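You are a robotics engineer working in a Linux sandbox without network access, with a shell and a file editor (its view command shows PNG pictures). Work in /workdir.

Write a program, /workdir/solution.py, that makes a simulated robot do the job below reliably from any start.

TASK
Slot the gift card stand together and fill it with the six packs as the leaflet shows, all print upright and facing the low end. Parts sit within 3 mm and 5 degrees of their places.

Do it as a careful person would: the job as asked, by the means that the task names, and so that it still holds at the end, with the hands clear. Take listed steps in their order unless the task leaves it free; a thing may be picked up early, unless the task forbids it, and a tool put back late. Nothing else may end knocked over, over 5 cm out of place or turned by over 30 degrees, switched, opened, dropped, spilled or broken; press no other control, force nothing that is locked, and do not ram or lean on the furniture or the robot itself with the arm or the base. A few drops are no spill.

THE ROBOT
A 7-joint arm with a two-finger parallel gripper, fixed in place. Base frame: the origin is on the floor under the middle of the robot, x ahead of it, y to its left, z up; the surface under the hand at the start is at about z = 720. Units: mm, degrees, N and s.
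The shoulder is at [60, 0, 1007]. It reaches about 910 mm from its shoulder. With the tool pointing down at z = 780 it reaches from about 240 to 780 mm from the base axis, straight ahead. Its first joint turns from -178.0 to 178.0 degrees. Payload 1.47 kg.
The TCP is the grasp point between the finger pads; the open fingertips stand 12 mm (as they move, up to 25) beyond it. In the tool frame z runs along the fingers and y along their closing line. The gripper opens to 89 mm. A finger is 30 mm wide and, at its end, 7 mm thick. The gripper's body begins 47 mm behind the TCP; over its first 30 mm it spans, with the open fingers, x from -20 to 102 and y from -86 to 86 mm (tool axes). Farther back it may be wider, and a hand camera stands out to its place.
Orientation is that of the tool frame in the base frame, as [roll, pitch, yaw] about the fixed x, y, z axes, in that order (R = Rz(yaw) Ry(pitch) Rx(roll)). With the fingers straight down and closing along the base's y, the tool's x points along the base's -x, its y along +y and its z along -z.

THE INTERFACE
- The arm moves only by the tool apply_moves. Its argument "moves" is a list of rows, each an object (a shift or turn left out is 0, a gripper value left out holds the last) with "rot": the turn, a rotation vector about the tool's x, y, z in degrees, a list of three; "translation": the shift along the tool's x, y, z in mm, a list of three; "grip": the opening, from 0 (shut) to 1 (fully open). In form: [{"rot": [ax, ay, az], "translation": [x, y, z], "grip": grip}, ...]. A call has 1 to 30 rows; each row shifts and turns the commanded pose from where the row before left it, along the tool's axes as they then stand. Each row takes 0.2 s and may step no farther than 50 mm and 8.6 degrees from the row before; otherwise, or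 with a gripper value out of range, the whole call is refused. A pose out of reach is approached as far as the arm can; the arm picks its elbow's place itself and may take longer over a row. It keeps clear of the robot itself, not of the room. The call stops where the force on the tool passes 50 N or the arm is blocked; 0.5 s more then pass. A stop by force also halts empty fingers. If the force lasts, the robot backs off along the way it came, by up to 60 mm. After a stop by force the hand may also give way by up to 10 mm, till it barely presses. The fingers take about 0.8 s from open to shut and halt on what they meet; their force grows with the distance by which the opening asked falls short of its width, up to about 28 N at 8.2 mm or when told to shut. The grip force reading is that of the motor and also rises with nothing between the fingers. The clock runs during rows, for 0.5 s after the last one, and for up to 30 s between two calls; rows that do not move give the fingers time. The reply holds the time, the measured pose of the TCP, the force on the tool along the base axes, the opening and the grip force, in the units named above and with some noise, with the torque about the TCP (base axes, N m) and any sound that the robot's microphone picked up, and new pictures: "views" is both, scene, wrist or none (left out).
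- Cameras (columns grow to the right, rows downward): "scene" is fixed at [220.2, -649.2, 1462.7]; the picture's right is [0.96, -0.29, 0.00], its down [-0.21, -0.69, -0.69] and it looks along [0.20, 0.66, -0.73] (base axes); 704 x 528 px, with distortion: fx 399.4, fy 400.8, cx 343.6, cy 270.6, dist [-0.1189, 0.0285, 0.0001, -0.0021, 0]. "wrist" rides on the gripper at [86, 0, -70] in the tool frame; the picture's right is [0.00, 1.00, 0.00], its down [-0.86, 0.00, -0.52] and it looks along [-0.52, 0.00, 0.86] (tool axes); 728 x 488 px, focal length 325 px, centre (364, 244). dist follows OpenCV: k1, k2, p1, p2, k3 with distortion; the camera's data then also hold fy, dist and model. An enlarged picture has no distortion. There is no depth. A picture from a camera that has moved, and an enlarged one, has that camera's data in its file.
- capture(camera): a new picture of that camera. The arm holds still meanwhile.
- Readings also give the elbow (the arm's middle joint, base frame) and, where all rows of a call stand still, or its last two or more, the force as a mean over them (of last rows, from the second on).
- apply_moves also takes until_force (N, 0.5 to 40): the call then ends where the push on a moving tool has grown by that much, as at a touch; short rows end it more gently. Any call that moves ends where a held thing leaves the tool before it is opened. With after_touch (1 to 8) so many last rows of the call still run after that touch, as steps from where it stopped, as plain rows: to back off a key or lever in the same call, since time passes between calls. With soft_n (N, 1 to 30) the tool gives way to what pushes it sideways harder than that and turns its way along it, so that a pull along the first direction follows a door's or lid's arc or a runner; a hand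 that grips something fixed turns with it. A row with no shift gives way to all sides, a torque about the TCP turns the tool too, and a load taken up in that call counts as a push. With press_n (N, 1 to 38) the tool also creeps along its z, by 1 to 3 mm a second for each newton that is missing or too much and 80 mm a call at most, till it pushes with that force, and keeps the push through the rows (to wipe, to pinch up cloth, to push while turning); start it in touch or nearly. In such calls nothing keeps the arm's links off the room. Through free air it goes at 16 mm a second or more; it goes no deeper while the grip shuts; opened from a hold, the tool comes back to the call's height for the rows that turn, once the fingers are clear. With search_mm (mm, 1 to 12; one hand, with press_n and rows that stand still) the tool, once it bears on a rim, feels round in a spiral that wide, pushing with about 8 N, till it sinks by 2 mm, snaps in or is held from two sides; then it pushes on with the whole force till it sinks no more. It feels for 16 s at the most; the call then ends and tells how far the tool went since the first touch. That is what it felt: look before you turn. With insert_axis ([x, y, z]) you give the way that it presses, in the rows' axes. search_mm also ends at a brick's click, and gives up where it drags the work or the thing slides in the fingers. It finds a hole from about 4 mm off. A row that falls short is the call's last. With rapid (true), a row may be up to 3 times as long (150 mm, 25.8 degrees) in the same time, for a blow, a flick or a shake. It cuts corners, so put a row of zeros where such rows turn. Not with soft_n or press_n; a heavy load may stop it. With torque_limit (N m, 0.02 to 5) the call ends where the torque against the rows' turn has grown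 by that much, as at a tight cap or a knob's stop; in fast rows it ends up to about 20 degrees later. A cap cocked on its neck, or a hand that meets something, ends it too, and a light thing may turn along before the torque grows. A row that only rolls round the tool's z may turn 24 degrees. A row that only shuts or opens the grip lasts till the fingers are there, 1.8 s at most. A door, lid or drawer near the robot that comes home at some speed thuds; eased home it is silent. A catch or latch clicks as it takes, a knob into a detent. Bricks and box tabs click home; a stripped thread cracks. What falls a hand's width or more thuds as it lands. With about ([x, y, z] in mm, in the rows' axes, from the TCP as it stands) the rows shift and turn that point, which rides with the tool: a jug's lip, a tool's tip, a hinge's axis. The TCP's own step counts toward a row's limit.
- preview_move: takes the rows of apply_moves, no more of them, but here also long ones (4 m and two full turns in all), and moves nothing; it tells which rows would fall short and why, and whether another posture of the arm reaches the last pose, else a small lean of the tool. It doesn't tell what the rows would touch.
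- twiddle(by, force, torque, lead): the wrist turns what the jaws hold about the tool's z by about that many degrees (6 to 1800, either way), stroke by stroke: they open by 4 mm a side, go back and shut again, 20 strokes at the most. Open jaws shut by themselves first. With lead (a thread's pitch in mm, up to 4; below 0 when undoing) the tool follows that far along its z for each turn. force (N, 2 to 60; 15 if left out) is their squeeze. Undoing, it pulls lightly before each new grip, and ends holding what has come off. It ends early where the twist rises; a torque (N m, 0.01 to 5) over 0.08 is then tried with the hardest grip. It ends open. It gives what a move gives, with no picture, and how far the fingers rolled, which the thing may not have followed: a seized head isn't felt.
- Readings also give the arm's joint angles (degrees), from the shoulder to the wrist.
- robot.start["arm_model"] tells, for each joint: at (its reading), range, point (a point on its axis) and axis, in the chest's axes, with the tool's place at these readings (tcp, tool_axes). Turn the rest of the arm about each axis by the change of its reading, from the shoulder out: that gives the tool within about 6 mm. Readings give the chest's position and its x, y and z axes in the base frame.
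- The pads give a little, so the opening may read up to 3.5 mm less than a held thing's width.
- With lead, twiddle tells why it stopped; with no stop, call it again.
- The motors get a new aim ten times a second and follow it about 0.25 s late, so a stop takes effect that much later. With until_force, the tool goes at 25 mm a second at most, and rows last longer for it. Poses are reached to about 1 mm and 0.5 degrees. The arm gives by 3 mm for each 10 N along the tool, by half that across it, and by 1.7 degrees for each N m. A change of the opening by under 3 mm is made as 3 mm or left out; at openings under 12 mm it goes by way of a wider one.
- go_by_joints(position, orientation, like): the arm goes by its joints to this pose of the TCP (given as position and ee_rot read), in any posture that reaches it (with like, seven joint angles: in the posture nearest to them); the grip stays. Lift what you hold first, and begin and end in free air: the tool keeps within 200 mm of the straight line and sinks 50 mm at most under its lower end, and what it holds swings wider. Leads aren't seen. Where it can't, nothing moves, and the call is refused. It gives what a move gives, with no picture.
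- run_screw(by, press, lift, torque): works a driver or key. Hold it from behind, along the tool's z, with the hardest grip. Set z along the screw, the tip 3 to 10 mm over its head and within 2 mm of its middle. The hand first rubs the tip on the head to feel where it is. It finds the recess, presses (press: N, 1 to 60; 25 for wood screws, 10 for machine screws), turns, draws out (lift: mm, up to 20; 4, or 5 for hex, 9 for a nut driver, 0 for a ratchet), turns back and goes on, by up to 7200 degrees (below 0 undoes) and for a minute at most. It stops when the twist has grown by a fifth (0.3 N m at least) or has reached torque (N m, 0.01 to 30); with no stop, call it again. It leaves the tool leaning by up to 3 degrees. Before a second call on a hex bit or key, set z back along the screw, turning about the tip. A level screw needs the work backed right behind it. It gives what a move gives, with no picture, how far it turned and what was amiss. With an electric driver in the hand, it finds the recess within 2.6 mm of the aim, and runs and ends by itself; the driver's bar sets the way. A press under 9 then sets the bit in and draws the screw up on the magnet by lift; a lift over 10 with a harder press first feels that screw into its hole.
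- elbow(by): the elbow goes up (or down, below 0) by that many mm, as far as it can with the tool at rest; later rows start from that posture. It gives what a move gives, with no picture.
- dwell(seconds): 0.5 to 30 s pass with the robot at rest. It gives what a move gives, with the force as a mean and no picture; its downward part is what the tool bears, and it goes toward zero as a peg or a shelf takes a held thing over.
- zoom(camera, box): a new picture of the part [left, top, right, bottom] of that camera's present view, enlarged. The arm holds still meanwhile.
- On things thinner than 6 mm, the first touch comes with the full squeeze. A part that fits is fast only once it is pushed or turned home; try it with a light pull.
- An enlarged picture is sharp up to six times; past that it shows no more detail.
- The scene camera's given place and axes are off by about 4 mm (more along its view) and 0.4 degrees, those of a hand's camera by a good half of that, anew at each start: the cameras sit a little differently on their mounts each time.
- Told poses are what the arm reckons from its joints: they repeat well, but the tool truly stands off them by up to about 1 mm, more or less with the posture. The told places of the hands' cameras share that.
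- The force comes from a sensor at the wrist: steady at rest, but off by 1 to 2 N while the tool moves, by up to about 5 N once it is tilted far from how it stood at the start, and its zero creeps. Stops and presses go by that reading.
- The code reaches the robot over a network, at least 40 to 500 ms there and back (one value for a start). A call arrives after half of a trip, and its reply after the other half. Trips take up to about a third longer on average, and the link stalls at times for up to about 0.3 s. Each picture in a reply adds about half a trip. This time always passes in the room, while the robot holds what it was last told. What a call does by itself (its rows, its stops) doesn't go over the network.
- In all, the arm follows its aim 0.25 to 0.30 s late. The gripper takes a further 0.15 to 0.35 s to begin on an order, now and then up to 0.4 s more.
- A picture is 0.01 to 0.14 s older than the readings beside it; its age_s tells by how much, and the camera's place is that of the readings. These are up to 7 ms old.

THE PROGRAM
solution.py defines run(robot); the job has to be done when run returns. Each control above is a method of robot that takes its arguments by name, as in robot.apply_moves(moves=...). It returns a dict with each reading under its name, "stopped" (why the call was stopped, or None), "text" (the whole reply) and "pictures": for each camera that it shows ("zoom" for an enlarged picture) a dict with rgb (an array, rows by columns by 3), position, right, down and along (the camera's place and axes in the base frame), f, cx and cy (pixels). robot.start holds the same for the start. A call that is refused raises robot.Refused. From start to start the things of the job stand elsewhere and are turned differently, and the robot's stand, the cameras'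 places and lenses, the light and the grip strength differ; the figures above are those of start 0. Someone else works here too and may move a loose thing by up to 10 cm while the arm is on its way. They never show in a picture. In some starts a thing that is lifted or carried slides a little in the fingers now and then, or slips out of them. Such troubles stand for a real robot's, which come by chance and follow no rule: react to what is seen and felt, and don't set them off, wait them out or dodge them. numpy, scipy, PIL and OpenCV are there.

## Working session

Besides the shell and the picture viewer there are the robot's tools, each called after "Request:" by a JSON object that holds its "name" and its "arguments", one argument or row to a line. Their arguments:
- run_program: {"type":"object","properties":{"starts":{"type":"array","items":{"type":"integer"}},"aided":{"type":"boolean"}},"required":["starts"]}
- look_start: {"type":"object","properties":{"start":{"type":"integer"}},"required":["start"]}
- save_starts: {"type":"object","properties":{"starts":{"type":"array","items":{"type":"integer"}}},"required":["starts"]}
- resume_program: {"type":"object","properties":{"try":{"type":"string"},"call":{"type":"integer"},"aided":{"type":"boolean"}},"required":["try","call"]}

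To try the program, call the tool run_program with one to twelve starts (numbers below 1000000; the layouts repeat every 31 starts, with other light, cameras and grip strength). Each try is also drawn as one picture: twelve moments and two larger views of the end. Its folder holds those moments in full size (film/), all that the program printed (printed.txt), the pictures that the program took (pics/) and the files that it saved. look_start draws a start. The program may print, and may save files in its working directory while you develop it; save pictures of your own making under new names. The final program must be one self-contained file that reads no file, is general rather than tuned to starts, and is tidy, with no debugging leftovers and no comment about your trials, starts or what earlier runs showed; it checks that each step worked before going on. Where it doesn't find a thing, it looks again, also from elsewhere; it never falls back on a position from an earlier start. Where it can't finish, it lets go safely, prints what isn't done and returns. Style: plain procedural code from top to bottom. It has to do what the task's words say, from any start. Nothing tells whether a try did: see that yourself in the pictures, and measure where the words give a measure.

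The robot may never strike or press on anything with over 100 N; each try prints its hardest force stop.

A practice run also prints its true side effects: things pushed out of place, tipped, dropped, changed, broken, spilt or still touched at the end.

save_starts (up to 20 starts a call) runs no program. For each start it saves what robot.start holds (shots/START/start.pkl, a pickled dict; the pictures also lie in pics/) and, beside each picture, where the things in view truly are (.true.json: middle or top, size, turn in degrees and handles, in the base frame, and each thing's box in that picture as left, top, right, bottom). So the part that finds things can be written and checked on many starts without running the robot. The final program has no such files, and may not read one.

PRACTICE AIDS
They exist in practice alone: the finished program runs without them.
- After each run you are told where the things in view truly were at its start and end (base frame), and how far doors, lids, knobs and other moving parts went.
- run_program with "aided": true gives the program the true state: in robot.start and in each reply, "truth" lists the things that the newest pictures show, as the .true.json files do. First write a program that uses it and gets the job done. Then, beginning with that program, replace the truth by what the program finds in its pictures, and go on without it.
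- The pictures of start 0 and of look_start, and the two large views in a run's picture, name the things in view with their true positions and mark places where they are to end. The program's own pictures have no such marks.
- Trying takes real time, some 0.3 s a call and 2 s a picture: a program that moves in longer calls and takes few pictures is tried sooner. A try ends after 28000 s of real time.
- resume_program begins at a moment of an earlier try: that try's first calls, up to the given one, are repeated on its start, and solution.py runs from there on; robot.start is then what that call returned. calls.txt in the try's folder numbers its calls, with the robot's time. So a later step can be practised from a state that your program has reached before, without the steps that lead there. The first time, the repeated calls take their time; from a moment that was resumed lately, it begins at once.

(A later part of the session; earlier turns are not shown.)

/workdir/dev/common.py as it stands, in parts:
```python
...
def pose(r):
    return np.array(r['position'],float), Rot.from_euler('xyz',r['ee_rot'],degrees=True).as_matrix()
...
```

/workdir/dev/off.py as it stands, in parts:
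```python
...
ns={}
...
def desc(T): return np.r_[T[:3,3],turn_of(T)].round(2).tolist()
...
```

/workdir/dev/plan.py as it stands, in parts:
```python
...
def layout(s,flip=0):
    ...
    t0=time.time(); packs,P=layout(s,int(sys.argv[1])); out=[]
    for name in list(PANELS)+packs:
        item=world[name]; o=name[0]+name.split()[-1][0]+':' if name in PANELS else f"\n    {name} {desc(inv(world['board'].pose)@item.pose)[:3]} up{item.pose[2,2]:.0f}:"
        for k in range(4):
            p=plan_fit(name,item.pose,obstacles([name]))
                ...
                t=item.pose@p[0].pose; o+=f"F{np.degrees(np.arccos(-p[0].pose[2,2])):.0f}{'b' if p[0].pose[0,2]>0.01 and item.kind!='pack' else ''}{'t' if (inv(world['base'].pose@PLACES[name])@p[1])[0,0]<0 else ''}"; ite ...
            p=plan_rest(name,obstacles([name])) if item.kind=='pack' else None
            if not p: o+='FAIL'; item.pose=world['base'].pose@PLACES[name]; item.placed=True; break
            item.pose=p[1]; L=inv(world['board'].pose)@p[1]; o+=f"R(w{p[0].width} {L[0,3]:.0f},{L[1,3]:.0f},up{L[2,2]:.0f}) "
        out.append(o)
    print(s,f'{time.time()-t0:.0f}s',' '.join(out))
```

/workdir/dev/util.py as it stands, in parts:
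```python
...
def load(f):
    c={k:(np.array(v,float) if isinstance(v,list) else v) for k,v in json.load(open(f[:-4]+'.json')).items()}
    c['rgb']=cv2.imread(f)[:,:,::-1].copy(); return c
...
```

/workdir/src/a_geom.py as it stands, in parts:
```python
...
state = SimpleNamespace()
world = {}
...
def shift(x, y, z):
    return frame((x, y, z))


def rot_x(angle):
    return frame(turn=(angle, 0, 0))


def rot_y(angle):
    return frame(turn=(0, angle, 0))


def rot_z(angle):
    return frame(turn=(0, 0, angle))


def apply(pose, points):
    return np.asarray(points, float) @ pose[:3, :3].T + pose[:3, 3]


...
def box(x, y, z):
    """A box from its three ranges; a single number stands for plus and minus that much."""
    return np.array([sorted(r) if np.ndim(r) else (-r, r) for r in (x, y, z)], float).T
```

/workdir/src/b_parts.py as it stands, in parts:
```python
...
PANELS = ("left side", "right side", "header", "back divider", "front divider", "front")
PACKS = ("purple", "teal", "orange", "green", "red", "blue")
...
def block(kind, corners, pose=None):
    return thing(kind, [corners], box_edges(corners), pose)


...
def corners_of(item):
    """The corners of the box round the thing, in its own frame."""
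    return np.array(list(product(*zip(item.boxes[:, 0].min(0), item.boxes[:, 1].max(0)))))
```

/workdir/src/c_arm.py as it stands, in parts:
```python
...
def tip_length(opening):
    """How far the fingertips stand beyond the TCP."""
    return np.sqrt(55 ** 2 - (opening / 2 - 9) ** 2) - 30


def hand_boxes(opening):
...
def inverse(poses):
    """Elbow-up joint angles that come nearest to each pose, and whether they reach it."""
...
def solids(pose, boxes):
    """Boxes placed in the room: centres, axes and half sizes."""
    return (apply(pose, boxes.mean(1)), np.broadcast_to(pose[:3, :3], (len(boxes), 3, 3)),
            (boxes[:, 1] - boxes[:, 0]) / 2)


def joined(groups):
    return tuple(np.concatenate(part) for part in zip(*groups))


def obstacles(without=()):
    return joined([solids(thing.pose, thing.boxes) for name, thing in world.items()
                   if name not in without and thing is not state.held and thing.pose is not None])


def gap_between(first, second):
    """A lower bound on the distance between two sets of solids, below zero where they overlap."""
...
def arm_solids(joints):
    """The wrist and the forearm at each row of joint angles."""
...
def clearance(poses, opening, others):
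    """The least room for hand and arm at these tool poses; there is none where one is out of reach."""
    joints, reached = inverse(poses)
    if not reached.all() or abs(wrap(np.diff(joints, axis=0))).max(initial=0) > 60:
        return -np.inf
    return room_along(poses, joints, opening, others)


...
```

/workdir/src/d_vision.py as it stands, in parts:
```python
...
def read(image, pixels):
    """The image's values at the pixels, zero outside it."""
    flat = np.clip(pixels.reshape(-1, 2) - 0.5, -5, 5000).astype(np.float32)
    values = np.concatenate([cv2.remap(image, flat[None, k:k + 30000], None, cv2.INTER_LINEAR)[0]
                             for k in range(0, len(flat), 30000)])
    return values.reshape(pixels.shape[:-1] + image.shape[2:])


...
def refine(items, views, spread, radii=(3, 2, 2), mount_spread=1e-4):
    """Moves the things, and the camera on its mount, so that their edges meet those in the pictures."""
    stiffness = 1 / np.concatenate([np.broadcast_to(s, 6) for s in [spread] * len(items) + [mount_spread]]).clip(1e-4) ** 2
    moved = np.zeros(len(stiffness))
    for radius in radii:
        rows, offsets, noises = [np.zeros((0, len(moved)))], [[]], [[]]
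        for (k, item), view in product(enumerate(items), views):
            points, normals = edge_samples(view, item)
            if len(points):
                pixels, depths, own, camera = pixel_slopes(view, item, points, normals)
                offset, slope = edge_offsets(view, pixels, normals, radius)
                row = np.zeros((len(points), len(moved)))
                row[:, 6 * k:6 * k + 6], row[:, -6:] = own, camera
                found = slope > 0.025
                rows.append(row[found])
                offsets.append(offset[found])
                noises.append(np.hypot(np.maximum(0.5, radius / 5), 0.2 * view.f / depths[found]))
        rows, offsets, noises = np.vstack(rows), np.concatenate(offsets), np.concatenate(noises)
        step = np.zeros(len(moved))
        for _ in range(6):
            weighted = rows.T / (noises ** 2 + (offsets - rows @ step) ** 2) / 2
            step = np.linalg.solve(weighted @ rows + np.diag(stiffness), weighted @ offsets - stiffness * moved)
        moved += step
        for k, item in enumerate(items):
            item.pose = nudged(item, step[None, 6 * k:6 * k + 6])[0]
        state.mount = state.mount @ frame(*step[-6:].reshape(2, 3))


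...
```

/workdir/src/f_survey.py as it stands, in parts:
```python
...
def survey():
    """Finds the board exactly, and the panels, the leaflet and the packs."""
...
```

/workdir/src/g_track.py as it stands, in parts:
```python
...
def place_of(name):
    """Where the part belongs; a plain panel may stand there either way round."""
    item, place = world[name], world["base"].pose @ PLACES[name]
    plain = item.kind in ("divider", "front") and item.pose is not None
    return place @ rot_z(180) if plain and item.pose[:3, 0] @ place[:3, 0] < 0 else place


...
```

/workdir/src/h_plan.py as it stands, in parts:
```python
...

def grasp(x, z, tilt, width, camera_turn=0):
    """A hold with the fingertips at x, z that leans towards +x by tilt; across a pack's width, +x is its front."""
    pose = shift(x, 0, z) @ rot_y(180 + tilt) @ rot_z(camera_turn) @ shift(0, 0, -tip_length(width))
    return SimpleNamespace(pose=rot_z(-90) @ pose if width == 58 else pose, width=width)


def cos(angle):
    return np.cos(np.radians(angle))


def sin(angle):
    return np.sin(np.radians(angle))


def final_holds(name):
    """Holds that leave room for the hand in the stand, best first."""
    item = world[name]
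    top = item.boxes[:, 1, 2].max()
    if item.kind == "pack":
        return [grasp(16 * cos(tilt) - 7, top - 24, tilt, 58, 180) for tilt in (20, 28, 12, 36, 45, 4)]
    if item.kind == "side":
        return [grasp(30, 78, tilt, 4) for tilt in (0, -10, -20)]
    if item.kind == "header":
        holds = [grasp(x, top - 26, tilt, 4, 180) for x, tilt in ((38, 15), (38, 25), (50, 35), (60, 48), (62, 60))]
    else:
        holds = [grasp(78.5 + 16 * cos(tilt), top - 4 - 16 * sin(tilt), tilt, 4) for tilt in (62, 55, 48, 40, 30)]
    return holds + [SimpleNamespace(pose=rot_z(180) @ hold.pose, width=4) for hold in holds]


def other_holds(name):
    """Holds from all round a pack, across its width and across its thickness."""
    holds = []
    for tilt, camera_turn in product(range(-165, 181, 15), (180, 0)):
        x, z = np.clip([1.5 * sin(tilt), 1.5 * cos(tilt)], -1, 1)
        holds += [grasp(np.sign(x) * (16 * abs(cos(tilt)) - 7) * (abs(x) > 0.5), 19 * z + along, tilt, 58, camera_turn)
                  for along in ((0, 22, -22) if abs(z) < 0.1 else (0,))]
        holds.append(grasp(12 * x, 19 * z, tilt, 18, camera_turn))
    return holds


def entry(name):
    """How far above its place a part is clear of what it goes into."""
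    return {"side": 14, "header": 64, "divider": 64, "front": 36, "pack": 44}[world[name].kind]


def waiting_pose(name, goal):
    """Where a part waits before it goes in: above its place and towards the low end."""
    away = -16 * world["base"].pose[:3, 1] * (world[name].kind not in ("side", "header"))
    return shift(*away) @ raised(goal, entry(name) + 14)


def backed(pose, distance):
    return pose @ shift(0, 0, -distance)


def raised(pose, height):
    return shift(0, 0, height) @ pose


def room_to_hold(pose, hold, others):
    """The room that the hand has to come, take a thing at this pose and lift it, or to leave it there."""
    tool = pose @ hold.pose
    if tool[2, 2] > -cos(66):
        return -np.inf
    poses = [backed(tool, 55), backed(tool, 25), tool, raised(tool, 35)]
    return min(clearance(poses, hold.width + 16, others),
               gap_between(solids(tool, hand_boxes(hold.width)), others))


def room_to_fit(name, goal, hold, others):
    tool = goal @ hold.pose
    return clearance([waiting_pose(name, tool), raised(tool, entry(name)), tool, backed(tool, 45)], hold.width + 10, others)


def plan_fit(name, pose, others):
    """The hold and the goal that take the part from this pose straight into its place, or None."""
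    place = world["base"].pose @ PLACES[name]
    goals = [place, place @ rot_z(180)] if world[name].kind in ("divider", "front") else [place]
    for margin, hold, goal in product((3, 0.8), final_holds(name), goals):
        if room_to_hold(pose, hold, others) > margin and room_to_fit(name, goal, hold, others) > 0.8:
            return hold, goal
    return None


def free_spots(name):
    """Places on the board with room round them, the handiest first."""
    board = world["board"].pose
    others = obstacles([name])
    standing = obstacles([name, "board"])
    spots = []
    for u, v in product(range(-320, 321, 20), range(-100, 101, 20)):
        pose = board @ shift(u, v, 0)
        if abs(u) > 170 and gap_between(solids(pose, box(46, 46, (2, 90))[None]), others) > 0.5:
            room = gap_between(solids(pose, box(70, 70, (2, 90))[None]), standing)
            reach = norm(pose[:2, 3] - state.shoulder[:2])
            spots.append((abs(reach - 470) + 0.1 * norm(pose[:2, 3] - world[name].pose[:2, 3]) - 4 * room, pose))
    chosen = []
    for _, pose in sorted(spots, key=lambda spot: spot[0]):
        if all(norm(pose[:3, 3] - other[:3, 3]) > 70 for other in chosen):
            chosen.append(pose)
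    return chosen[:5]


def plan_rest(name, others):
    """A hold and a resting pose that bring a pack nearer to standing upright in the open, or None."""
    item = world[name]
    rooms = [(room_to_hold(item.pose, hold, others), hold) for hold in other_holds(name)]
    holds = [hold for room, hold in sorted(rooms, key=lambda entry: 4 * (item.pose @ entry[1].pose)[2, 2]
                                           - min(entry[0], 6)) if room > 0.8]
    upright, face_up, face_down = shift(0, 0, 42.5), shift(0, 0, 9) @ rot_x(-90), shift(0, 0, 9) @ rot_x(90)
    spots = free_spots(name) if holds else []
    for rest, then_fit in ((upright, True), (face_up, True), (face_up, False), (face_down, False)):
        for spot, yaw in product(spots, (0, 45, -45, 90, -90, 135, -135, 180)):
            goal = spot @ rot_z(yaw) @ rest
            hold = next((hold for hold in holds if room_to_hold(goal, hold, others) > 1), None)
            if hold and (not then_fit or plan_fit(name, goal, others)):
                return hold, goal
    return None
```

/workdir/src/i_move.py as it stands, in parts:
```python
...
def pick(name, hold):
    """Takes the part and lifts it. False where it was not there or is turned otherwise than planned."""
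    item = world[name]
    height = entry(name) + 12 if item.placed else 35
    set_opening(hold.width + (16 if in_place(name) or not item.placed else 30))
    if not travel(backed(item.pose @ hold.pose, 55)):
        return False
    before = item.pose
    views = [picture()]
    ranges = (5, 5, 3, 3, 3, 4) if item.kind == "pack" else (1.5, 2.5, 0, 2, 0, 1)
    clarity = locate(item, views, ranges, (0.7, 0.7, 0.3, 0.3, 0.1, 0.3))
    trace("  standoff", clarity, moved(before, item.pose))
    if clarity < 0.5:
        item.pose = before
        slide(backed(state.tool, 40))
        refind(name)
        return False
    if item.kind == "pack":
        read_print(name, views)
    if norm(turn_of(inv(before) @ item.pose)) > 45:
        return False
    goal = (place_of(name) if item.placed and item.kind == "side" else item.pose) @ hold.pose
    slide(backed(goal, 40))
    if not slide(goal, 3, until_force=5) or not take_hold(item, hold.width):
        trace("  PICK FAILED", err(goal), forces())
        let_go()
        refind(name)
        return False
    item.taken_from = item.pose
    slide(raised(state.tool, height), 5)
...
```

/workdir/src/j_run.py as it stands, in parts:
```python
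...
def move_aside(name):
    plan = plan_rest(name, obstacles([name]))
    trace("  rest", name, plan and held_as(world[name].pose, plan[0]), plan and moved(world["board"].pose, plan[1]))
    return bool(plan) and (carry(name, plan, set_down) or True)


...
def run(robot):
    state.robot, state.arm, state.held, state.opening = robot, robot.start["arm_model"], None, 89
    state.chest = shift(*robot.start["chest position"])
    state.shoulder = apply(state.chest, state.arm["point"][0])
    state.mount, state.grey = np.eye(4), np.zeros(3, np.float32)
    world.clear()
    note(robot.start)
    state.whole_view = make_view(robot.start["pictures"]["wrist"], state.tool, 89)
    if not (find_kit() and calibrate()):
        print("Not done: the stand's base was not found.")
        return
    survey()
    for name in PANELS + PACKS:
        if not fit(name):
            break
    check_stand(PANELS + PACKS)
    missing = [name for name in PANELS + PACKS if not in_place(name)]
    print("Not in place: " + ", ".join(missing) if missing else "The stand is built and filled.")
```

```bash
cd /workdir; python3 - <<'E'
s=open('src/h_plan.py').read()
old=s[s.index('def plan_rest'):]
new='''def plan_rest(name, pose, spots, others, moves):
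    """A hold and a resting pose from which so many more moves take a pack into its place, or None."""
    rooms = [(room_to_hold(pose, hold, others), hold) for hold in other_holds()]
    rooms.sort(key=lambda entry: 4 * (pose @ entry[1].pose)[2, 2] - min(entry[0], 6))
    holds = [hold for room, hold in rooms if room > 0.8]
    rests = [shift(0, 0, 42.5), shift(0, 0, 9) @ rot_z(180) @ rot_x(-90), shift(0, 0, 9) @ rot_x(90)]
    for rest, spot, yaw in product(rests, spots, (0, 45, -45, 90, -90, 135, -135, 180)):
        goal = spot @ rot_z(yaw) @ rest
        hold = next((hold for hold in holds if room_to_hold(goal, hold, others) > 1), None)
        if hold and (plan_fit(name, goal, others) if moves == 1 else plan_rest(name, goal, spots[:2], others, moves - 1)):
            return hold, goal
    return None


def plan_aside(name):
    spots, others = free_spots(name), obstacles([name])
    return (plan_rest(name, world[name].pose, spots, others, 1) or plan_rest(name, world[name].pose, spots[:2], others, 2)
            or plan_rest(name, world[name].pose, spots[:1], others, 3))


'''
s=s.replace(old,new).replace('def other_holds(name):','def other_holds():')
open('src/h_plan.py','w').write(s)
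s=open('src/j_run.py').read()
s=s.replace("plan = plan_rest(name, obstacles([name]))","plan = plan_aside(name)")
open('src/j_run.py','w').write(s)
s=open('dev/plan.py').read()
s=s.replace("plan_rest(name,obstacles([name]))","plan_aside(name)")
open('dev/plan.py','w').write(s)
E
cd dev; cat > q.py <<'E'
from plan import *
packs,P=layout(9); B=world['board'].pose
it=world['purple']; o=obstacles(['purple'])
for h in other_holds():
    t=it.pose@h.pose
    if t[2,2]<-cos(20) and h.width==58:
        ps=[backed(t,55),backed(t,25),t,raised(t,35)]; j,r=inverse(ps)
        if r.all(): print(ns['held_as'](it.pose,h),room_to_hold(it.pose,h,o),[(n,round(gap_between(joined(arm_solids(j)),solids(w.pose,w.boxes)))) for n,w in world.items()])
E
python3 q.py | cut -c1-400
```

```text
w58 z[-0.0, 0.97, -0.26] cam[0.0, -0.3, -1.0] plumb15 1.9999999999999574 [('table', 40), ('board', 40), ('base', 40), ('behind', 40), ('left side', 40), ('right side', 40), ('front', 40), ('front divider', 40), ('back divider', 40), ('header', 40), ('purple', 40), ('teal', 40), ('orange', 40), ('green', 40), ('red', 40), ('blue', 40)]
```

```bash
cd /workdir/dev; cat > q.py <<'E'
from plan import *
packs,P=layout(9); B=world['board'].pose
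for n in PANELS: world[n].pose=place_of(n); world[n].placed=True
it=world['purple']; o=obstacles(['purple'])
print([desc(inv(B)@s)[:2] for s in free_spots('purple')])
for h in other_holds():
    t=it.pose@h.pose
    if t[2,2]<-cos(20) and h.width==58:
        ps=[backed(t,55),backed(t,25),t,raised(t,35)]; j,r=inverse(ps)
        if r.all(): print(ns['held_as'](it.pose,h),room_to_hold(it.pose,h,o),[(n,round(gap_between(joined(arm_solids(j)+[solids(p,hand_boxes(74)) for p in ps]),solids(w.pose,w.boxes)))) for n,w in world.items()])
E
python3 q.py | cut -c1-400
```

```text
[[180.0, 60.0], [260.0, 60.0], [320.0, 100.0]]
w58 z[-0.0, 0.97, -0.26] cam[0.0, -0.3, -1.0] plumb15 -47.60331789206805 [('table', 6), ('board', 29), ('base', 40), ('behind', 40), ('left side', 34), ('right side', 40), ('front', 40), ('front divider', 40), ('back divider', 40), ('header', -48), ('purple', 8), ('teal', 40), ('orange', 40), ('green', 11), ('red', 40), ('blue', 40)]
```

```bash
cd /workdir; python3 - <<'E'
s=open('src/h_plan.py').read()
s=s.replace("if abs(u) > 170 and gap_between(solids(pose, box(46, 46, (2, 90))[None]), others) > 0.5:","if abs(u) > 170 and gap_between(solids(pose, box(36, 36, (2, 90))[None]), others) > 0.5:")
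s=s.replace('''        hold = next((hold for hold in holds if room_to_hold(goal, hold, others) > 1), None)
''','''        if gap_between(solids(raised(goal, 5), world[name].boxes), others) < 4.5:
            continue
        hold = next((hold for hold in holds if room_to_hold(goal, hold, others) > 1), None)
''')
s+='''def shut_in(name):
    """Whether the built stand would keep the hand from this pack."""
    walls = [solids(place_of(panel), world[panel].boxes + [[-6], [6]]) for panel in PANELS]
    others = joined(walls + [obstacles(PANELS + PACKS)])
    return not any(room_to_hold(world[name].pose, hold, others) > 1.5 for hold in other_holds())


'''
open('src/h_plan.py','w').write(s)
s=open('src/j_run.py').read()
s=s.replace('''    survey()
''','''    survey()
    for name in PACKS:
        if world[name].pose is not None and shut_in(name):
            move_aside(name)
''')
open('src/j_run.py','w').write(s)
s=open('dev/plan.py').read()
s=s.replace('''    for name in list(PANELS)+packs:''','''    for name in packs:
        if shut_in(name):
            p=plan_aside(name); out.append(f"[pre {name} {'FAIL' if not p else desc(inv(world['board'].pose)@p[1])[:2]}]")
            if p: world[name].pose=p[1]
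    for name in list(PANELS)+packs:''')
s=s.replace('''f"\\n    {name} {desc(inv(world['board'].pose)@item.pose)[:3]} up{item.pose[2,2]:.0f}:"''','''f"| {name[0]}{'' if item.pose[2,2]>0.5 else '_'}:"''')
s=s.replace('''o+=f"R(w{p[0].width} {L[0,3]:.0f},{L[1,3]:.0f},up{L[2,2]:.0f}) "''','''o+="R" if L[2,2]>0.5 else "L"''')
open('dev/plan.py','w').write(s)
E
cd dev; (python3 plan.py 0 $(seq 0 30) > p0.txt 2>&1 &) ; python3 plan.py 3 $(seq 0 30) > p1.txt 2>&1; sleep 20; cat p0.txt | cut -c1-190; grep -E "FAIL|RRR|LL|Error" p1.txt
```

```text
0 3s ls:F0 rs:F0 hh:F15 bd:F62t fd:F62 ff:F62 | p:F20 | t:F20 | o:F20 | g_:FAIL | r:F12 | b:F36
1 6s ls:F0 rs:F0 hh:F15 bd:F62 fd:F62 ff:F62 | p:RF20 | t_:LRF20 | o:F20 | g:RF12 | r:F12 | b:F12
2 2s ls:F0 rs:F0 hh:F15 bd:F62 fd:F62 ff:F62 | p:F20 | t:RF12 | o:F12 | g:F20 | r:F12 | b:F12
3 1s ls:F0 rs:F0 hh:F15 bd:F62 fd:F62 ff:F62 | p:F20 | t:F12 | o:F12 | g:F20 | r:F12 | b:F12
4 2s ls:F0 rs:F0 hh:F15 bd:F62 fd:F62 ff:F55 | p:F20 | t:F20 | o:F20 | g:F12 | r:F12 | b:RF12
5 1s ls:F0 rs:F0 hh:F15 bd:F62 fd:F62 ff:F62 | p:RF20 | t:F20 | o:F12 | g:F12 | r:F12 | b:F4
6 4s ls:F0 rs:F0 hh:F15 bd:F62t fd:F48t ff:F48 | p_:FAIL | t:F20 | o:F20 | g:RF12 | r:F12 | b_:RF20
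7 2s ls:F0 rs:F0 hh:F15 bd:F62 fd:F62 ff:F62 | p:F20 | t:F20 | o:F12 | g:F20 | r:RF12 | b_:RF12
8 2s ls:F0 rs:F0 hh:F15 bd:F62t fd:F62 ff:F62 | p:F12 | t:RF12 | o:RF12 | g:F20 | r:F12 | b:F20
9 9s [pre purple FAIL] ls:F0 rs:F0 hh:F15 bd:F62t fd:F40 ff:F48 | p_:FAIL | t:RF12 | o:F20 | g:RF12 | r:F12 | b:F20
10 3s ls:F0 rs:F0 hh:FAIL bd:F62t fd:F48t ff:F40 | p:F20 | t:RF12 | o:F20 | g:RF12 | r:F20 | b:RF12
11 8s ls:F0 rs:F0 hh:F15 bd:F62 fd:F62 ff:F62 | p:F20 | t_:LRF20 | o:F12 | g:F20 | r_:LRF12 | b:RF12
12 1s ls:F0 rs:F0 hh:F15 bd:F62 fd:F62 ff:F62 | p:RF12 | t:F20 | o:F12 | g:F20 | r:F4 | b:F12
13 2s ls:F0 rs:F0 hh:F15 bd:F62 fd:F62 ff:F62 | p:F20 | t:RF12 | o:F20 | g:RF12 | r:F12 | b:F12
14 6s ls:F0 rs:F0 hh:F15 bd:F62t fd:F55 ff:F62 | p:RF12 | t:F20 | o:F12 | g:F20 | r:F12 | b_:LRF20
15 2s ls:F0 rs:F0 hh:F15 bd:F62t fd:F62 ff:F62 | p:RF12 | t:F20 | o:F20 | g_:LF45 | r:F12 | b:F20
16 5s ls:F0 rs:F0 hh:F15 bd:F62 fd:F62 ff:F62 | p:RF12 | t:F20 | o:F12 | g_:LRF20 | r:F12 | b:RF12
17 7s ls:F0 rs:F0 hh:F15 bd:F62 fd:F62 ff:F62 | p:RF12 | t:RF12 | o_:LRF12 | g:RF12 | r:F12 | b:F12
18 7s [pre green FAIL] ls:F0 rs:F0 hh:F15 bd:F62 fd:F62 ff:F62 | p:RF20 | t:F20 | o:F12 | g_:FAIL | r:F12 | b_:LRF12
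19 1s ls:F0 rs:F0 hh:F15 bd:F62t fd:F62 ff:F62 | p:RF12 | t:F20 | o:F12 | g:F20 | r:F12 | b:F20
20 2s ls:F0 rs:F0 hh:F15 bd:F62t fd:F62 ff:F62 | p:F20 | t_:FAIL | o:F20 | g:F20 | r:RF12 | b:F20
21 2s ls:F0 rs:F0 hh:F15 bd:F62 fd:F62 ff:F62 | p:F20 | t:RF12 | o_:RF12 | g:F20 | r:F12 | b:F4
22 9s ls:F0 rs:F0 hh:F15 bd:F62t fd:F62 ff:F62 | p_:LRF20 | t:F12 | o:F20 | g:RF12 | r:F12 | b:F20
23 2s [pre green [-320.0, -100.0]] ls:F0 rs:F0 hh:F15 bd:F62t fd:F55 ff:F62 | p:RF20 | t:F20 | o:F12 | g:F20 | r:F12 | b:F4
24 3s [pre teal FAIL] ls:F0 rs:F0 hh:F15 bd:F62 fd:F62 ff:F62 | p:F12 | t_:FAIL | o:F20 | g:F20 | r:F12 | b:RF12
25 2s ls:F0 rs:F0 hh:F15 bd:F62 fd:F62 ff:F62 | p_:RF20 | t:F20 | o:F20 | g:RF20 | r:F12 | b:RF12
26 3s ls:F0 rs:F0 hh:F15 bd:F62 fd:F62 ff:F62 | p:RF20 | t:F20 | o_:RF20 | g:RF20 | r:F12 | b:RF12
27 2s ls:F0 rs:F0 hh:F15 bd:F62 fd:F62 ff:F62 | p:F20 | t:F20 | o:F20 | g:RF12 | r:F12 | b:RF12
28 6s ls:F0 rs:F0 hh:F15 bd:F62t fd:F62 ff:F62 | p_:LRF20 | t:RF12 | o:F20 | g_:F28 | r:F12 | b:F20
29 2s ls:F0 rs:F0 hh:F15 bd:F62t fd:F48t ff:F48 | p:RF12 | t:RF12 | o:F20 | g:F12 | r:F12 | b:F12
30 2s ls:F0 rs:F0 hh:F15 bd:F62 fd:F62 ff:F62 | p:F20 | t:RF12 | o:F20 | g:RF12 | r:F12 | b:F12
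0 3s ls:F0 rs:F0 hh:F15 bd:F62t fd:F62 ff:F62 | p:RF12 | t:F20 | o:F20 | g_:FAIL | r:RF12 | b:F12
6 3s ls:F0 rs:F0 hh:F15 bd:F62t fd:F48t ff:F48 | p_:FAIL | t:RF12 | o:F20 | g:F20 | r:F12 | b_:RF20
9 7s [pre purple FAIL] ls:F0 rs:F0 hh:F15 bd:F62t fd:F40 ff:F48 | p_:FAIL | t:F20 | o:F20 | g:F20 | r:F12 | b:RF12
10 3s ls:F0 rs:F0 hh:FAIL bd:F62t fd:F48t ff:F40 | p:RF12 | t:RF12 | o:F20 | g:F20 | r:F20 | b:F20
18 6s [pre green FAIL] ls:F0 rs:F0 hh:F15 bd:F62 fd:F62 ff:F62 | p:F20 | t:RF20 | o:F20 | g_:FAIL | r:F12 | b_:LRF12
20 2s ls:F0 rs:F0 hh:F15 bd:F62t fd:F62 ff:F62 | p:F20 | t_:FAIL | o:F20 | g:RF12 | r:F4 | b:F20
24 4s [pre teal FAIL] ls:F0 rs:F0 hh:F15 bd:F62 fd:F62 ff:F62 | p:F20 | t_:FAIL | o:F20 | g:RF20 | r:F12 | b:RF12
```

```bash
cd /workdir/dev; cat > q.py <<'E'
from plan import *
for s in (0,1,6,7,9,11,14,15,16,17,18,20,21,22,24,25,26,28):
  for c in ('wrist','scene'):
    cam=json.load(open(f'/workdir/shots/{s}/pics/000_{c}.json'))
    for t in json.load(open(f'/workdir/shots/{s}/pics/000_{c}.true.json'))['things']:
        if t['name'].startswith('gift') and t['tilt']>5 and (c=='wrist' or 0):
            R=np.array([cam['right'],cam['down'],cam['along']]); o=[]
            for dy in (0,90):
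                p=shift(*t['centre'])@rot_z(t['yaw']+dy)@rot_x(-t['tilt']); q=(apply(p,corners_of(block('p',box(29,9,42.5))))-cam['position'])@R.T
                px=q[:,:2]/q[:,2:]*cam['f']+(cam['cx'],cam['cy']); o.append(np.r_[np.ptp(px,axis=0)].round())
            b=np.array(t['box']); print(s,c,t['centre'],t['yaw'],t['tilt'],b,b[2:]-b[:2],o)
E
python3 q.py | cut -c1-400; cat > q.py <<'E'
from plan import *
def why(s,name,built=True):
    packs,P=layout(s); B=world['board'].pose
    if built:
        for n in PANELS: world[n].pose=place_of(n); world[n].placed=True
    it=world[name]; o=obstacles([name]); print('==',s,name,desc(inv(B)@it.pose),round(norm(it.pose[:2,3]-state.shoulder[:2])),[desc(inv(B)@s)[:2] for s in free_spots(name)])
    for h in other_holds():
        t=it.pose@h.pose
        if t[2,2]<-cos(50) and h.width==58:
            ps=[backed(t,55),backed(t,25),t,raised(t,35)]; j,r=inverse(ps)
            G=joined(arm_solids(j)+[solids(p,hand_boxes(74)) for p in ps])
            bad=[(n,round(gap_between(G,solids(w.pose,w.boxes)))) for n,w in world.items() if w is not it]
            bad=[b for b in bad if b[1]<1]
            if len(bad)<2: print(ns['held_as'](it.pose,h),r*1,j[2,[3,5,6]].round(),bad)
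why(0,'green');why(6,'purple');why(9,'purple',0);why(18,'green',0);why(20,'teal');why(24,'teal',0)
E
python3 q.py | grep -E "==|\[1 1 1 1\]" | cut -c1-150
```

```text
0 wrist [703.0, -162.0, 734.0] -134.0 94 [168 317 209 355] [41 38] [array([57., 46.]), array([65., 45.])]
== 0 green [-13.0, 193.0, 5.0, -85.15, 34.4, -34.4] 663 [[180.0, 40.0], [-180.0, -40.0], [260.0, 40.0], [220.0, 100.0], [300.0, 100.0]]
w58 z[-0.0, 1.0, -0.0] cam[0.0, -0.0, -1.0] plumb0 [1 1 1 1] [  73.   53. -150.] []
w58 z[-0.0, 1.0, -0.0] cam[0.0, -0.0, -1.0] plumb0 [1 1 1 1] [  65.   57. -151.] []
w58 z[-0.0, 1.0, -0.0] cam[0.0, -0.0, -1.0] plumb0 [1 1 1 1] [  81.   50. -149.] [('header', 0)]
w58 z[-0.0, 1.0, -0.0] cam[-0.0, 0.0, 1.0] plumb0 [1 1 1 1] [73. 53. 30.] []
w58 z[-0.0, 1.0, -0.0] cam[-0.0, 0.0, 1.0] plumb0 [1 1 1 1] [65. 57. 29.] []
w58 z[-0.0, 1.0, -0.0] cam[-0.0, 0.0, 1.0] plumb0 [1 1 1 1] [81. 50. 31.] [('header', 0)]
w58 z[-0.0, 0.97, 0.26] cam[0.0, 0.3, -1.0] plumb15 [1 1 1 1] [  95.   29. -135.] [('header', -32)]
w58 z[-0.0, 0.97, 0.26] cam[0.0, -0.3, 1.0] plumb15 [1 1 1 1] [95. 29. 45.] [('header', -32)]
w58 z[-0.0, 0.87, 0.5] cam[0.0, 0.5, -0.9] plumb30 [1 1 1 1] [104.  18. -95.] [('header', -45)]
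w58 z[-0.0, 0.87, 0.5] cam[0.0, -0.5, 0.9] plumb30 [1 1 1 1] [104.  18.  85.] [('header', -45)]
== 6 purple [-249.53, 194.76, 5.0, -47.62, 95.51, -95.51] 772 [[-240.0, -100.0], [180.0, 40.0], [260.0, 40.0], [-180.0, 100.0], [220.0, 100.0]]
w58 z[-0.0, 0.87, -0.5] cam[0.0, -0.5, -0.9] plumb30 [1 1 1 1] [ 64.  40. -76.] [('header', -24)]
w58 z[-0.0, 0.97, -0.26] cam[0.0, -0.3, -1.0] plumb15 [1 1 1 1] [ 36.  59. -54.] []
w58 z[-0.0, 0.97, -0.26] cam[-0.0, 0.3, 1.0] plumb15 [1 1 1 1] [ 36.  59. 126.] [('green', -1)]
== 9 purple [-84.06, 206.07, 0.0, -2.2, 126.27, -126.27] 775 [[-180.0, -100.0], [-320.0, -100.0], [180.0, 100.0], [260.0, 100.0]]
w58 z[-0.0, 0.97, -0.26] cam[0.0, -0.3, -1.0] plumb15 [1 1 1 1] [53. 45. -7.] []
== 18 green [-424.18, 116.27, 0.0, -46.2, -96.85, 96.85] 745 [[-280.0, -100.0], [-180.0, -40.0], [180.0, 100.0], [260.0, 100.0]]
== 20 teal [-316.0, 194.0, 0.0, -79.66, -49.78, 49.78] 659 [[-180.0, 20.0], [-320.0, -100.0], [180.0, 40.0], [260.0, 40.0], [220.0, 100.0]]
w58 z[-0.0, 1.0, -0.0] cam[0.0, -0.0, -1.0] plumb0 [1 1 1 1] [ 69.  55. 130.] [('blue', -14)]
w58 z[-0.0, 1.0, -0.0] cam[-0.0, 0.0, 1.0] plumb0 [1 1 1 1] [ 69.  55. -50.] [('blue', -14)]
w58 z[-0.0, 1.0, -0.0] cam[-0.0, 0.0, 1.0] plumb0 [1 1 1 1] [ 80.  49. -53.] [('board', -3)]
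== 24 teal [-50.83, 196.88, 5.0, -39.46, 102.8, -102.8] 767 [[-240.0, -100.0], [-180.0, 60.0], [180.0, 100.0], [260.0, 100.0]]
w58 z[-0.0, 0.71, -0.71] cam[0.0, -0.7, -0.7] plumb45 [1 1 1 1] [  79.   30. -105.] [('blue', -13)]
w58 z[-0.0, 0.87, -0.5] cam[0.0, -0.5, -0.9] plumb30 [1 1 1 1] [ 71.  32. -71.] [('blue', -15)]
w58 z[-0.0, 0.87, -0.5] cam[-0.0, 0.5, 0.9] plumb30 [1 1 1 1] [ 71.  32. 110.] [('blue', -15)]
w58 z[-0.0, 0.97, -0.26] cam[0.0, -0.3, -1.0] plumb15 [1 1 1 1] [ 48.  52. -46.] [('blue', -24)]
w58 z[-0.0, 0.97, -0.26] cam[-0.0, 0.3, 1.0] plumb15 [1 1 1 1] [ 47.  52. 134.] [('blue', -24)]Traceback (most recent call last):
  File "/workdir/dev/q.py", line 11, in <module>
    b=np.array(t['box']); print(s,c,t['centre'],t['yaw'],t['tilt'],b,b[2:]-b[:2],o)
               ~^^^^^^^
KeyError: 'box'
```

```bash
cd /workdir/dev; cat > q.py <<'E'
from plan import *
packs,P=layout(0); B=world['board'].pose
for n in PANELS: world[n].pose=place_of(n); world[n].placed=True
name='green'; it=world[name]; o=obstacles([name])
H=[(room_to_hold(it.pose,h,o),h) for h in other_holds()]
H=[(r,h) for r,h in H if r>-3]
for r,h in H: print(round(r,1),ns['held_as'](it.pose,h))
sp=free_spots(name)
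for s in sp[:2]:
  for yaw in (0,90,180):
    g=s@rot_z(yaw)@shift(0, 0, 9) @ rot_z(180) @ rot_x(-90)
    print(yaw,gap_between(solids(raised(g, 5), it.boxes), o),[round(room_to_hold(g,h,o),1) for r,h in H])
E
python3 q.py | cut -c1-150
```

```text
1.9 w58 z[-0.0, 1.0, -0.0] cam[0.0, -0.0, -1.0] plumb0
7.0 w58 z[-0.0, 1.0, -0.0] cam[0.0, -0.0, -1.0] plumb0
-2.0 w58 z[-0.0, 1.0, -0.0] cam[0.0, -0.0, -1.0] plumb0
1.9 w58 z[-0.0, 1.0, -0.0] cam[-0.0, 0.0, 1.0] plumb0
7.0 w58 z[-0.0, 1.0, -0.0] cam[-0.0, 0.0, 1.0] plumb0
-2.0 w58 z[-0.0, 1.0, -0.0] cam[-0.0, 0.0, 1.0] plumb0
0 2.5 [np.float64(-12.2), np.float64(2.0), np.float64(-25.1), np.float64(-12.2), np.float64(2.0), np.float64(-25.1)]
90 4.999999999999998 [np.float64(-16.0), np.float64(-0.0), np.float64(-16.0), np.float64(-12.2), np.float64(1.0), np.float64(-10.1)]
180 2.5 [np.float64(-12.2), np.float64(-25.1), np.float64(2.0), np.float64(-12.2), np.float64(-25.1), np.float64(2.0)]
0 4.999999999999998 [np.float64(2.0), np.float64(2.0), np.float64(2.0), np.float64(2.0), np.float64(2.0), np.float64(2.0)]
90 4.999999999999998 [np.float64(-16.8), np.float64(-19.9), np.float64(-14.4), np.float64(-16.8), np.float64(-19.9), np.float64(-14.4)]
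180 4.999999999999998 [np.float64(2.0), np.float64(2.0), np.float64(2.0), np.float64(2.0), np.float64(2.0), np.float64(2.0)]
```

```bash
cd /workdir/dev; cat > q.py <<'E'
from plan import *
for s in (0,1,6,7,9,11,14,15,16,17,18,20,21,22,24,25,26,28):
  for c in ('wrist',):
    cam=json.load(open(f'/workdir/shots/{s}/pics/000_{c}.json'))
    for t in json.load(open(f'/workdir/shots/{s}/pics/000_{c}.true.json'))['things']:
        if t['name'].startswith('gift') and t['tilt']>5 and 'box' in t:
            R=np.array([cam['right'],cam['down'],cam['along']]); o=[]
            for dy in (0,90):
                p=shift(*t['centre'])@rot_z(t['yaw']+dy)@rot_x(-t['tilt']); q=(apply(p,corners_of(block('p',box(29,9,42.5))))-cam['position'])@R.T
                px=q[:,:2]/q[:,2:]*cam['f']+(cam['cx'],cam['cy']); o.append(np.r_[np.ptp(px,axis=0)].round().tolist())
            b=np.array(t['box']); print(s,c,t['centre'],t['yaw'],t['tilt'],b,b[2:]-b[:2],o)
packs,P=layout(18); it=world['green']; print([ (n,desc(inv(world['board'].pose)@world[n].pose)[:3]) for n in packs])
for h in other_holds():
        t=it.pose@h.pose
        if t[2,2]<-cos(50) and h.width==58:
            ps=[backed(t,55),backed(t,25),t,raised(t,35)]; j,r=inverse(ps)
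            G=joined(arm_solids(j)+[solids(p,hand_boxes(74)) for p in ps])
            bad=[(n,round(gap_between(G,solids(w.pose,w.boxes)))) for n,w in world.items() if w is not it]
            if h.pose[2,0]<0: print(ns['held_as'](it.pose,h),r*1,j[2,[3,5,6]].round(),[b for b in bad if b[1]<1])
packs,P=layout(10); name='header'; it=world[name]
for n in PANELS[:2]: world[n].pose=place_of(n)
for h in final_holds(name):
    tool=place_of(name)@h.pose; j,r=inverse([waiting_pose(name, tool), raised(tool, entry(name)), tool, backed(tool, 45)])
    print(round(room_to_hold(it.pose,h,obstacles([name]))) if room_to_hold(it.pose,h,obstacles([name]))>-1e9 else None, r*1, j[0].round())
E
python3 q.py | cut -c1-170
```

```text
0 wrist [703.0, -162.0, 734.0] -134.0 94 [168 317 209 355] [41 38] [[57.0, 46.0], [65.0, 45.0]]
6 wrist [516.0, 622.0, 734.0] -172.0 93 [505 282 581 327] [76 45] [[80.0, 47.0], [62.0, 60.0]]
6 wrist [241.0, 596.0, 729.0] 58.0 90 [532   0 665 132] [133 132] [[135.0, 134.0], [128.0, 123.0]]
7 wrist [720.0, 211.0, 729.0] 59.0 90 [396 312 462 368] [66 56] [[67.0, 57.0], [70.0, 53.0]]
9 wrist [641.0, 513.0, 729.0] 137.0 90 [343 373 396 404] [53 31] [[54.0, 41.0], [53.0, 42.0]]
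11 wrist [698.0, -23.0, 734.0] -37.0 94 [276 266 343 318] [67 52] [[68.0, 54.0], [63.0, 61.0]]
11 wrist [437.0, 349.0, 729.0] -138.0 90 [563  64 665 158] [102  94] [[104.0, 95.0], [89.0, 97.0]]
15 wrist [708.0, 50.0, 729.0] -144.0 90 [401 264 466 314] [65 50] [[65.0, 54.0], [59.0, 57.0]]
16 wrist [710.0, 168.0, 729.0] 44.0 90 [585 310 644 359] [59 49] [[75.0, 54.0], [66.0, 54.0]]
17 wrist [143.0, 626.0, 733.0] 166.0 90 [527 178 629 248] [102  70] [[107.0, 70.0], [100.0, 86.0]]
17 wrist [205.0, 656.0, 767.0] 126.0 12 [551 245 664 320] [113  75] [[104.0, 72.0], [64.0, 92.0]]
18 wrist [231.0, 725.0, 729.0] 84.0 90 [627 163 728 243] [101  80] [[109.0, 82.0], [117.0, 62.0]]
18 wrist [412.0, 674.0, 729.0] -64.0 90 [547 291 605 353] [58 62] [[59.0, 63.0], [77.0, 56.0]]
20 wrist [704.0, 141.0, 729.0] -26.0 90 [642 338 697 377] [55 39] [[70.0, 43.0], [72.0, 48.0]]
21 wrist [134.0, 567.0, 729.0] 53.0 90 [446   0 563  93] [117  93] [[117.0, 133.0], [114.0, 126.0]]
22 wrist [660.0, 243.0, 734.0] 135.0 90 [487 234 553 298] [66 64] [[68.0, 62.0], [75.0, 62.0]]
24 wrist [552.0, 589.0, 734.0] 177.0 94 [394 403 445 430] [51 27] [[50.0, 32.0], [39.0, 34.0]]
25 wrist [186.0, 734.0, 734.0] 101.0 93 [565 215 628 286] [63 71] [[65.0, 70.0], [87.0, 54.0]]
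28 wrist [520.0, 261.0, 729.0] 164.0 90 [366 183 440 241] [74 58] [[74.0, 58.0], [62.0, 71.0]]
28 wrist [717.0, 80.0, 729.0] 109.0 90 [258 292 313 342] [55 50] [[56.0, 51.0], [63.0, 44.0]]
[('purple', [-137.8, 109.91, 42.0]), ('teal', [-165.38, 30.0, 42.0]), ('orange', [-157.6, -96.57, 42.0]), ('green', [-424.18, 116.27, 0.0]), ('red', [-26.08, -134.75, 42.
w58 z[-0.0, 0.71, -0.71] cam[0.0, -0.7, -0.7] plumb45 [0 0 0 0] [ 36.  76. 113.] []
w58 z[-0.0, 0.87, -0.5] cam[0.0, -0.5, -0.9] plumb30 [0 0 0 0] [ 36.  71. 104.] []
w58 z[-0.0, 0.97, -0.26] cam[0.0, -0.3, -1.0] plumb15 [0 0 0 0] [36. 68. 94.] []
w58 z[-0.0, 1.0, -0.0] cam[0.0, -0.0, -1.0] plumb0 [0 0 0 0] [36. 68. 83.] []
w58 z[-0.0, 1.0, -0.0] cam[0.0, -0.0, -1.0] plumb0 [0 0 0 0] [36. 68. 84.] []
w58 z[-0.0, 1.0, -0.0] cam[0.0, -0.0, -1.0] plumb0 [0 0 0 0] [36. 68. 81.] [('board', -3)]
w58 z[-0.0, 0.97, 0.26] cam[0.0, 0.3, -1.0] plumb15 [0 0 0 0] [36. 71. 73.] []
w58 z[-0.0, 0.87, 0.5] cam[0.0, 0.5, -0.9] plumb30 [0 0 0 0] [36. 76. 64.] []
w58 z[-0.0, 0.71, 0.71] cam[0.0, 0.7, -0.7] plumb45 [0 0 0 0] [36. 82. 58.] [('table', -6), ('board', -2), ('behind', -23), ('blue', -12)]
40 [0 0 1 0] [ 19.  49.   0.  36.  14. 101.  66.]
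40 [0 0 1 0] [ 15.  50.   0.  36.  23. 104.  64.]
40 [0 0 0 0] [ 11.  52.   0.  36.  31. 107.  62.]
40 [0 0 0 0] [  7.  55.   0.  36.  42. 112.  62.]
40 [0 0 0 0] [  4.  59.   0.  36.  52. 116.  62.]
None [1 1 1 1] [ 38.  28.   0.  70. -15.  80. -95.]
None [1 1 1 1] [ 42.  27.   0.  74. -26.  78. -88.]
None [1 1 1 1] [ 46.  27.   0.  77. -36.  79. -81.]
None [1 1 1 1] [ 52.  29.   0.  79. -48.  83. -72.]
None [1 1 1 1] [ 55.  32.   0.  80. -59.  87. -65.]
```

```bash
cd /workdir; python3 - <<'E'
s=open('src/h_plan.py').read()
old=s[s.index('def grasp('):s.index('def final_holds')]
new='''def cos(angle):
    return np.cos(np.radians(angle))


def sin(angle):
    return np.sin(np.radians(angle))


def grasp(x, z, tilt, width, camera_turn=0, turn=0, roll=0):
    """A hold with the fingertips at x, z that leans towards +x by tilt, all turned about the thing's upright.

    A hand that comes rolled sideways reaches farther, and the thing lines up with the fingers as they close.
    """
    tip = rot_z(turn) @ shift(x, 0, z) @ rot_y(180 + tilt) @ rot_z(camera_turn)
    rolled = tip @ shift(0, 0, -width / 2 * abs(sin(roll))) @ rot_x(roll)
    return SimpleNamespace(pose=backed(tip, tip_length(width)), taking=backed(rolled, tip_length(width)), width=width)


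'''
s=s.replace(old,new)
old=s[s.index('def final_holds'):s.index('def entry')]
new='''def final_holds(name):
    """Holds that leave room for the hand in the stand, best first."""
    item = world[name]
    top = item.boxes[:, 1, 2].max()
    if item.kind == "pack":
        return [grasp(16 * cos(tilt) - 7, top - 24, tilt, 58, 180, -90) for tilt in (20, 28, 12, 36, 45, 4)]
    if item.kind == "side":
        return [grasp(30, 78, tilt, 4) for tilt in (0, -10, -20)]
    if item.kind == "header":
        return [grasp(x, top - 26, tilt, 4, 180, turn) for x, tilt in ((38, 15), (38, 25), (38, 5), (30, -4), (50, 35))
                for turn in (0, 180)]
    return [grasp(78.5 + 16 * cos(tilt), top - 4 - 16 * sin(tilt), tilt, 4, 0, turn)
            for turn in (0, 180) for tilt in (62, 55, 48, 40, 30)]


def other_holds(rolls=(0,)):
    """Holds from all round a pack, across its width and across its thickness."""
    holds = []
    for tilt, camera_turn in product(range(-165, 181, 15), (180, 0)):
        x, z = np.clip([1.5 * sin(tilt), 1.5 * cos(tilt)], -1, 1)
        beyond = np.sign(x) * (16 * abs(cos(tilt)) - 7) * (abs(x) > 0.5)
        holds += [grasp(beyond, 19 * z + along, tilt, 58, camera_turn, -90, roll)
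                  for along in ((0, 22, -22) if abs(z) < 0.5 else (0,)) for roll in rolls]
        holds.append(grasp(12 * x, 19 * z, tilt, 18, camera_turn))
    return holds


'''
s=s.replace(old,new)
old=s[s.index('def room_to_hold'):s.index('def room_to_fit')]
new='''def room_to_hold(tool, width, others):
    """The room that the hand has to come to this pose, close and lift, or to do the same backwards."""
    if tool[2, 2] > -cos(66):
        return -np.inf
    closed = gap_between(solids(tool, hand_boxes(width)), others)
    poses = [backed(tool, 55), backed(tool, 25), tool, raised(tool, 35)]
    return min(closed, clearance(poses, width + 16, others)) if closed > 0 else closed


'''
s=s.replace(old,new)
s=s.replace("if room_to_hold(pose, hold, others) > margin","if room_to_hold(pose @ hold.taking, hold.width, others) > margin")
old=s[s.index('def plan_rest'):]
new='''def usable_holds(pose, others):
    """The holds that can take a pack at this pose, roomy and upright ones first."""
    for rolls in ((0,), (7, -7), (12, -12)):
        rooms = [(room_to_hold(pose @ hold.taking, hold.width, others), hold) for hold in other_holds(rolls)]
        rooms.sort(key=lambda entry: 4 * (pose @ entry[1].pose)[2, 2] - min(entry[0], 6))
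        if max(room for room, _ in rooms) > 0.8:
            break
    return [hold for room, hold in rooms if room > 0.8]


def plan_rest(name, pose, spots, others, moves):
    """A hold and a resting pose from which so many more moves take a pack into its place, or None."""
    holds = usable_holds(pose, others)
    rests = [shift(0, 0, 42.5), shift(0, 0, 9) @ rot_z(180) @ rot_x(-90), shift(0, 0, 9) @ rot_x(90)]
    for rest, spot, yaw in product(rests, spots, (0, 45, -45, 90, -90, 135, -135, 180)):
        goal = spot @ rot_z(yaw) @ rest
        hold = next((hold for hold in holds if room_to_hold(goal @ hold.pose, hold.width, others) > 1), None)
        if not hold or gap_between(solids(raised(goal, 5), world[name].boxes), others) < 4.5:
            continue
        if moves == 0 or (plan_fit(name, goal, others) if moves == 1 else plan_rest(name, goal, spots, others, 1)):
            return hold, goal
    return None


def plan_aside(name):
    spots, others = free_spots(name), obstacles([name])
    plans = (plan_rest(name, world[name].pose, spots, others, moves) for moves in (1, 2, 0))
    return next(filter(None, plans), None)


def shut_in(name):
    """Whether the built stand would keep the hand from this pack."""
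    walls = [solids(place_of(panel), world[panel].boxes + [[-6], [6]]) for panel in PANELS]
    return not usable_holds(world[name].pose, joined(walls + [obstacles(PANELS + PACKS)]))


'''
s=s.replace(old,new)
open('src/h_plan.py','w').write(s)
s=open('src/i_move.py').read()
s=s.replace("backed(item.pose @ hold.pose, 55)","backed(item.pose @ hold.taking, 55)").replace('else item.pose) @ hold.pose','else item.pose) @ hold.taking')
open('src/i_move.py','w').write(s)
s=open('dev/plan.py').read()
s=s.replace('''            if not p: o+='FAIL';''','''            if not p:
                loose=[q for q in packs if q!=name and not world[q].placed]; loose.sort(key=lambda q:min(norm(world[q].pose[:3,3]-P_[:3,3]) for P_ in (item.pose,place_of(name))))
                for q in loose[:3]:
                    pp=plan_aside(q)
                    if pp: world[q].pose=pp[1]; o+=f'(clear {q})'; break
                else: pp=None
                if pp: continue
            if not p: o+='FAIL';''').replace('range(4):','range(6):')
open('dev/plan.py','w').write(s)
E
cd dev; (python3 plan.py 0 $(seq 0 30) > p0.txt 2>&1 &) ; python3 plan.py 3 $(seq 0 30) > p1.txt 2>&1; sleep 20; grep -E "FAIL|RR|LL|RL|Error|clear|pre|_" p0.txt | cut -c1-190; grep -E "FAIL|RR|LL|RL|Error" p1.txt; wc -l p0.txt p1.txt
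```

```text
0 3s ls:F0 rs:F0 hh:F15 bd:F62t fd:F62 ff:F62 | p:F20 | t:F20 | o:F20 | g_:LLF28 | r:F12 | b:F36
1 5s ls:F0 rs:F0 hh:F15 bd:F62 fd:F62 ff:F62 | p:RF20 | t_:LRF20 | o:F20 | g:RF12 | r:F12 | b:F12
6 7s ls:F0 rs:F0 hh:F15 bd:F62t fd:F48t ff:F48 | p_:LRF20 | t:F20 | o:F20 | g:RF12 | r:F12 | b_:RF20
7 2s ls:F0 rs:F0 hh:F15 bd:F62 fd:F62 ff:F62 | p:F20 | t:F20 | o:F12 | g:F20 | r:RF12 | b_:RF12
9 38s [pre purple [180.0, 100.0]] ls:F0 rs:F0 hh:F15 bd:F62t fd:F40 ff:F48 | p_:(clear teal)(clear teal)(clear teal)(clear teal)(clear teal)(clear teal) | t:F12 | o:F20 | g:RF12 | r:F12 | b:
10 7s ls:F0 rs:F0 hh:(clear teal)(clear purple)(clear purple)(clear purple)(clear purple)(clear purple) bd:F62t fd:F48t ff:F40 | p:F12 | t:F12 | o:F20 | g:RF12 | r:F20 | b:RF12
11 9s ls:F0 rs:F0 hh:F15 bd:F62 fd:F62 ff:F62 | p:F20 | t_:LRF20 | o:F12 | g:F20 | r_:LRF12 | b:RF12
14 8s ls:F0 rs:F0 hh:F15 bd:F62t fd:F55 ff:F62 | p:RF12 | t:F20 | o:F12 | g:F20 | r:F12 | b_:LRF20
15 2s ls:F0 rs:F0 hh:F15 bd:F62t fd:F62 ff:F62 | p:RF12 | t:F20 | o:F20 | g_:LF45 | r:F12 | b:F20
16 5s ls:F0 rs:F0 hh:F15 bd:F62 fd:F62 ff:F62 | p:RF12 | t:F20 | o:F12 | g_:LRF20 | r:F12 | b:RF12
17 6s ls:F0 rs:F0 hh:F15 bd:F62 fd:F62 ff:F62 | p:RF12 | t:RF12 | o_:LRF12 | g:RF12 | r:F12 | b:F12
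18 6s ls:F0 rs:F0 hh:F15 bd:F62 fd:F62 ff:F62 | p:RF20 | t:F20 | o:F12 | g_:RF20 | r:F12 | b_:LRF12
20 5s ls:F0 rs:F0 hh:F15 bd:F62t fd:F62 ff:F62 | p:F20 | t_:(clear blue)LLF28 | o:F20 | g:F20 | r:RF4 | b:F12
21 2s ls:F0 rs:F0 hh:F15 bd:F62 fd:F62 ff:F62 | p:F20 | t:RF12 | o_:RF12 | g:F20 | r:F12 | b:F4
22 9s ls:F0 rs:F0 hh:F15 bd:F62t fd:F62 ff:F62 | p_:LRF20 | t:F12 | o:F20 | g:RF12 | r:F12 | b:F20
24 25s [pre teal FAIL] ls:F0 rs:F0 hh:F15 bd:F62 fd:F62 ff:F62 | p:F12 | t_:(clear blue)(clear red)(clear red)(clear red)(clear red)(clear red) | o:F20 | g:F20 | r:F12 | b:F12
25 3s ls:F0 rs:F0 hh:F15 bd:F62 fd:F62 ff:F62 | p_:RF20 | t:F20 | o:F20 | g:RF20 | r:F12 | b:RF12
26 3s ls:F0 rs:F0 hh:F15 bd:F62 fd:F62 ff:F62 | p:RF20 | t:F20 | o_:RF20 | g:RF20 | r:F12 | b:RF12
28 7s ls:F0 rs:F0 hh:F15 bd:F62t fd:F62 ff:F62 | p_:LRF20 | t:RF12 | o:F20 | g_:F28 | r:F12 | b:F20
0 13s ls:F0 rs:F0 hh:F15 bd:F62t fd:F62 ff:F62 | p:RF12 | t:F20 | o:F20 | g_:LLRF12 | r:RF12 | b:F12
20 11s ls:F0 rs:F0 hh:F15 bd:F62t fd:F62 ff:F62 | p:F20 | t_:(clear blue)LLRF12 | o:F20 | g:RF12 | r:F4 | b:F12
24 25s [pre teal FAIL] ls:F0 rs:F0 hh:F15 bd:F62 fd:F62 ff:F62 | p:F20 | t_:(clear blue)(clear red)(clear red)(clear red)(clear red)(clear red) | o:F20 | g:RF20 | r:F12 | b:F12
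  31 p0.txt
  31 p1.txt
  62 total
```

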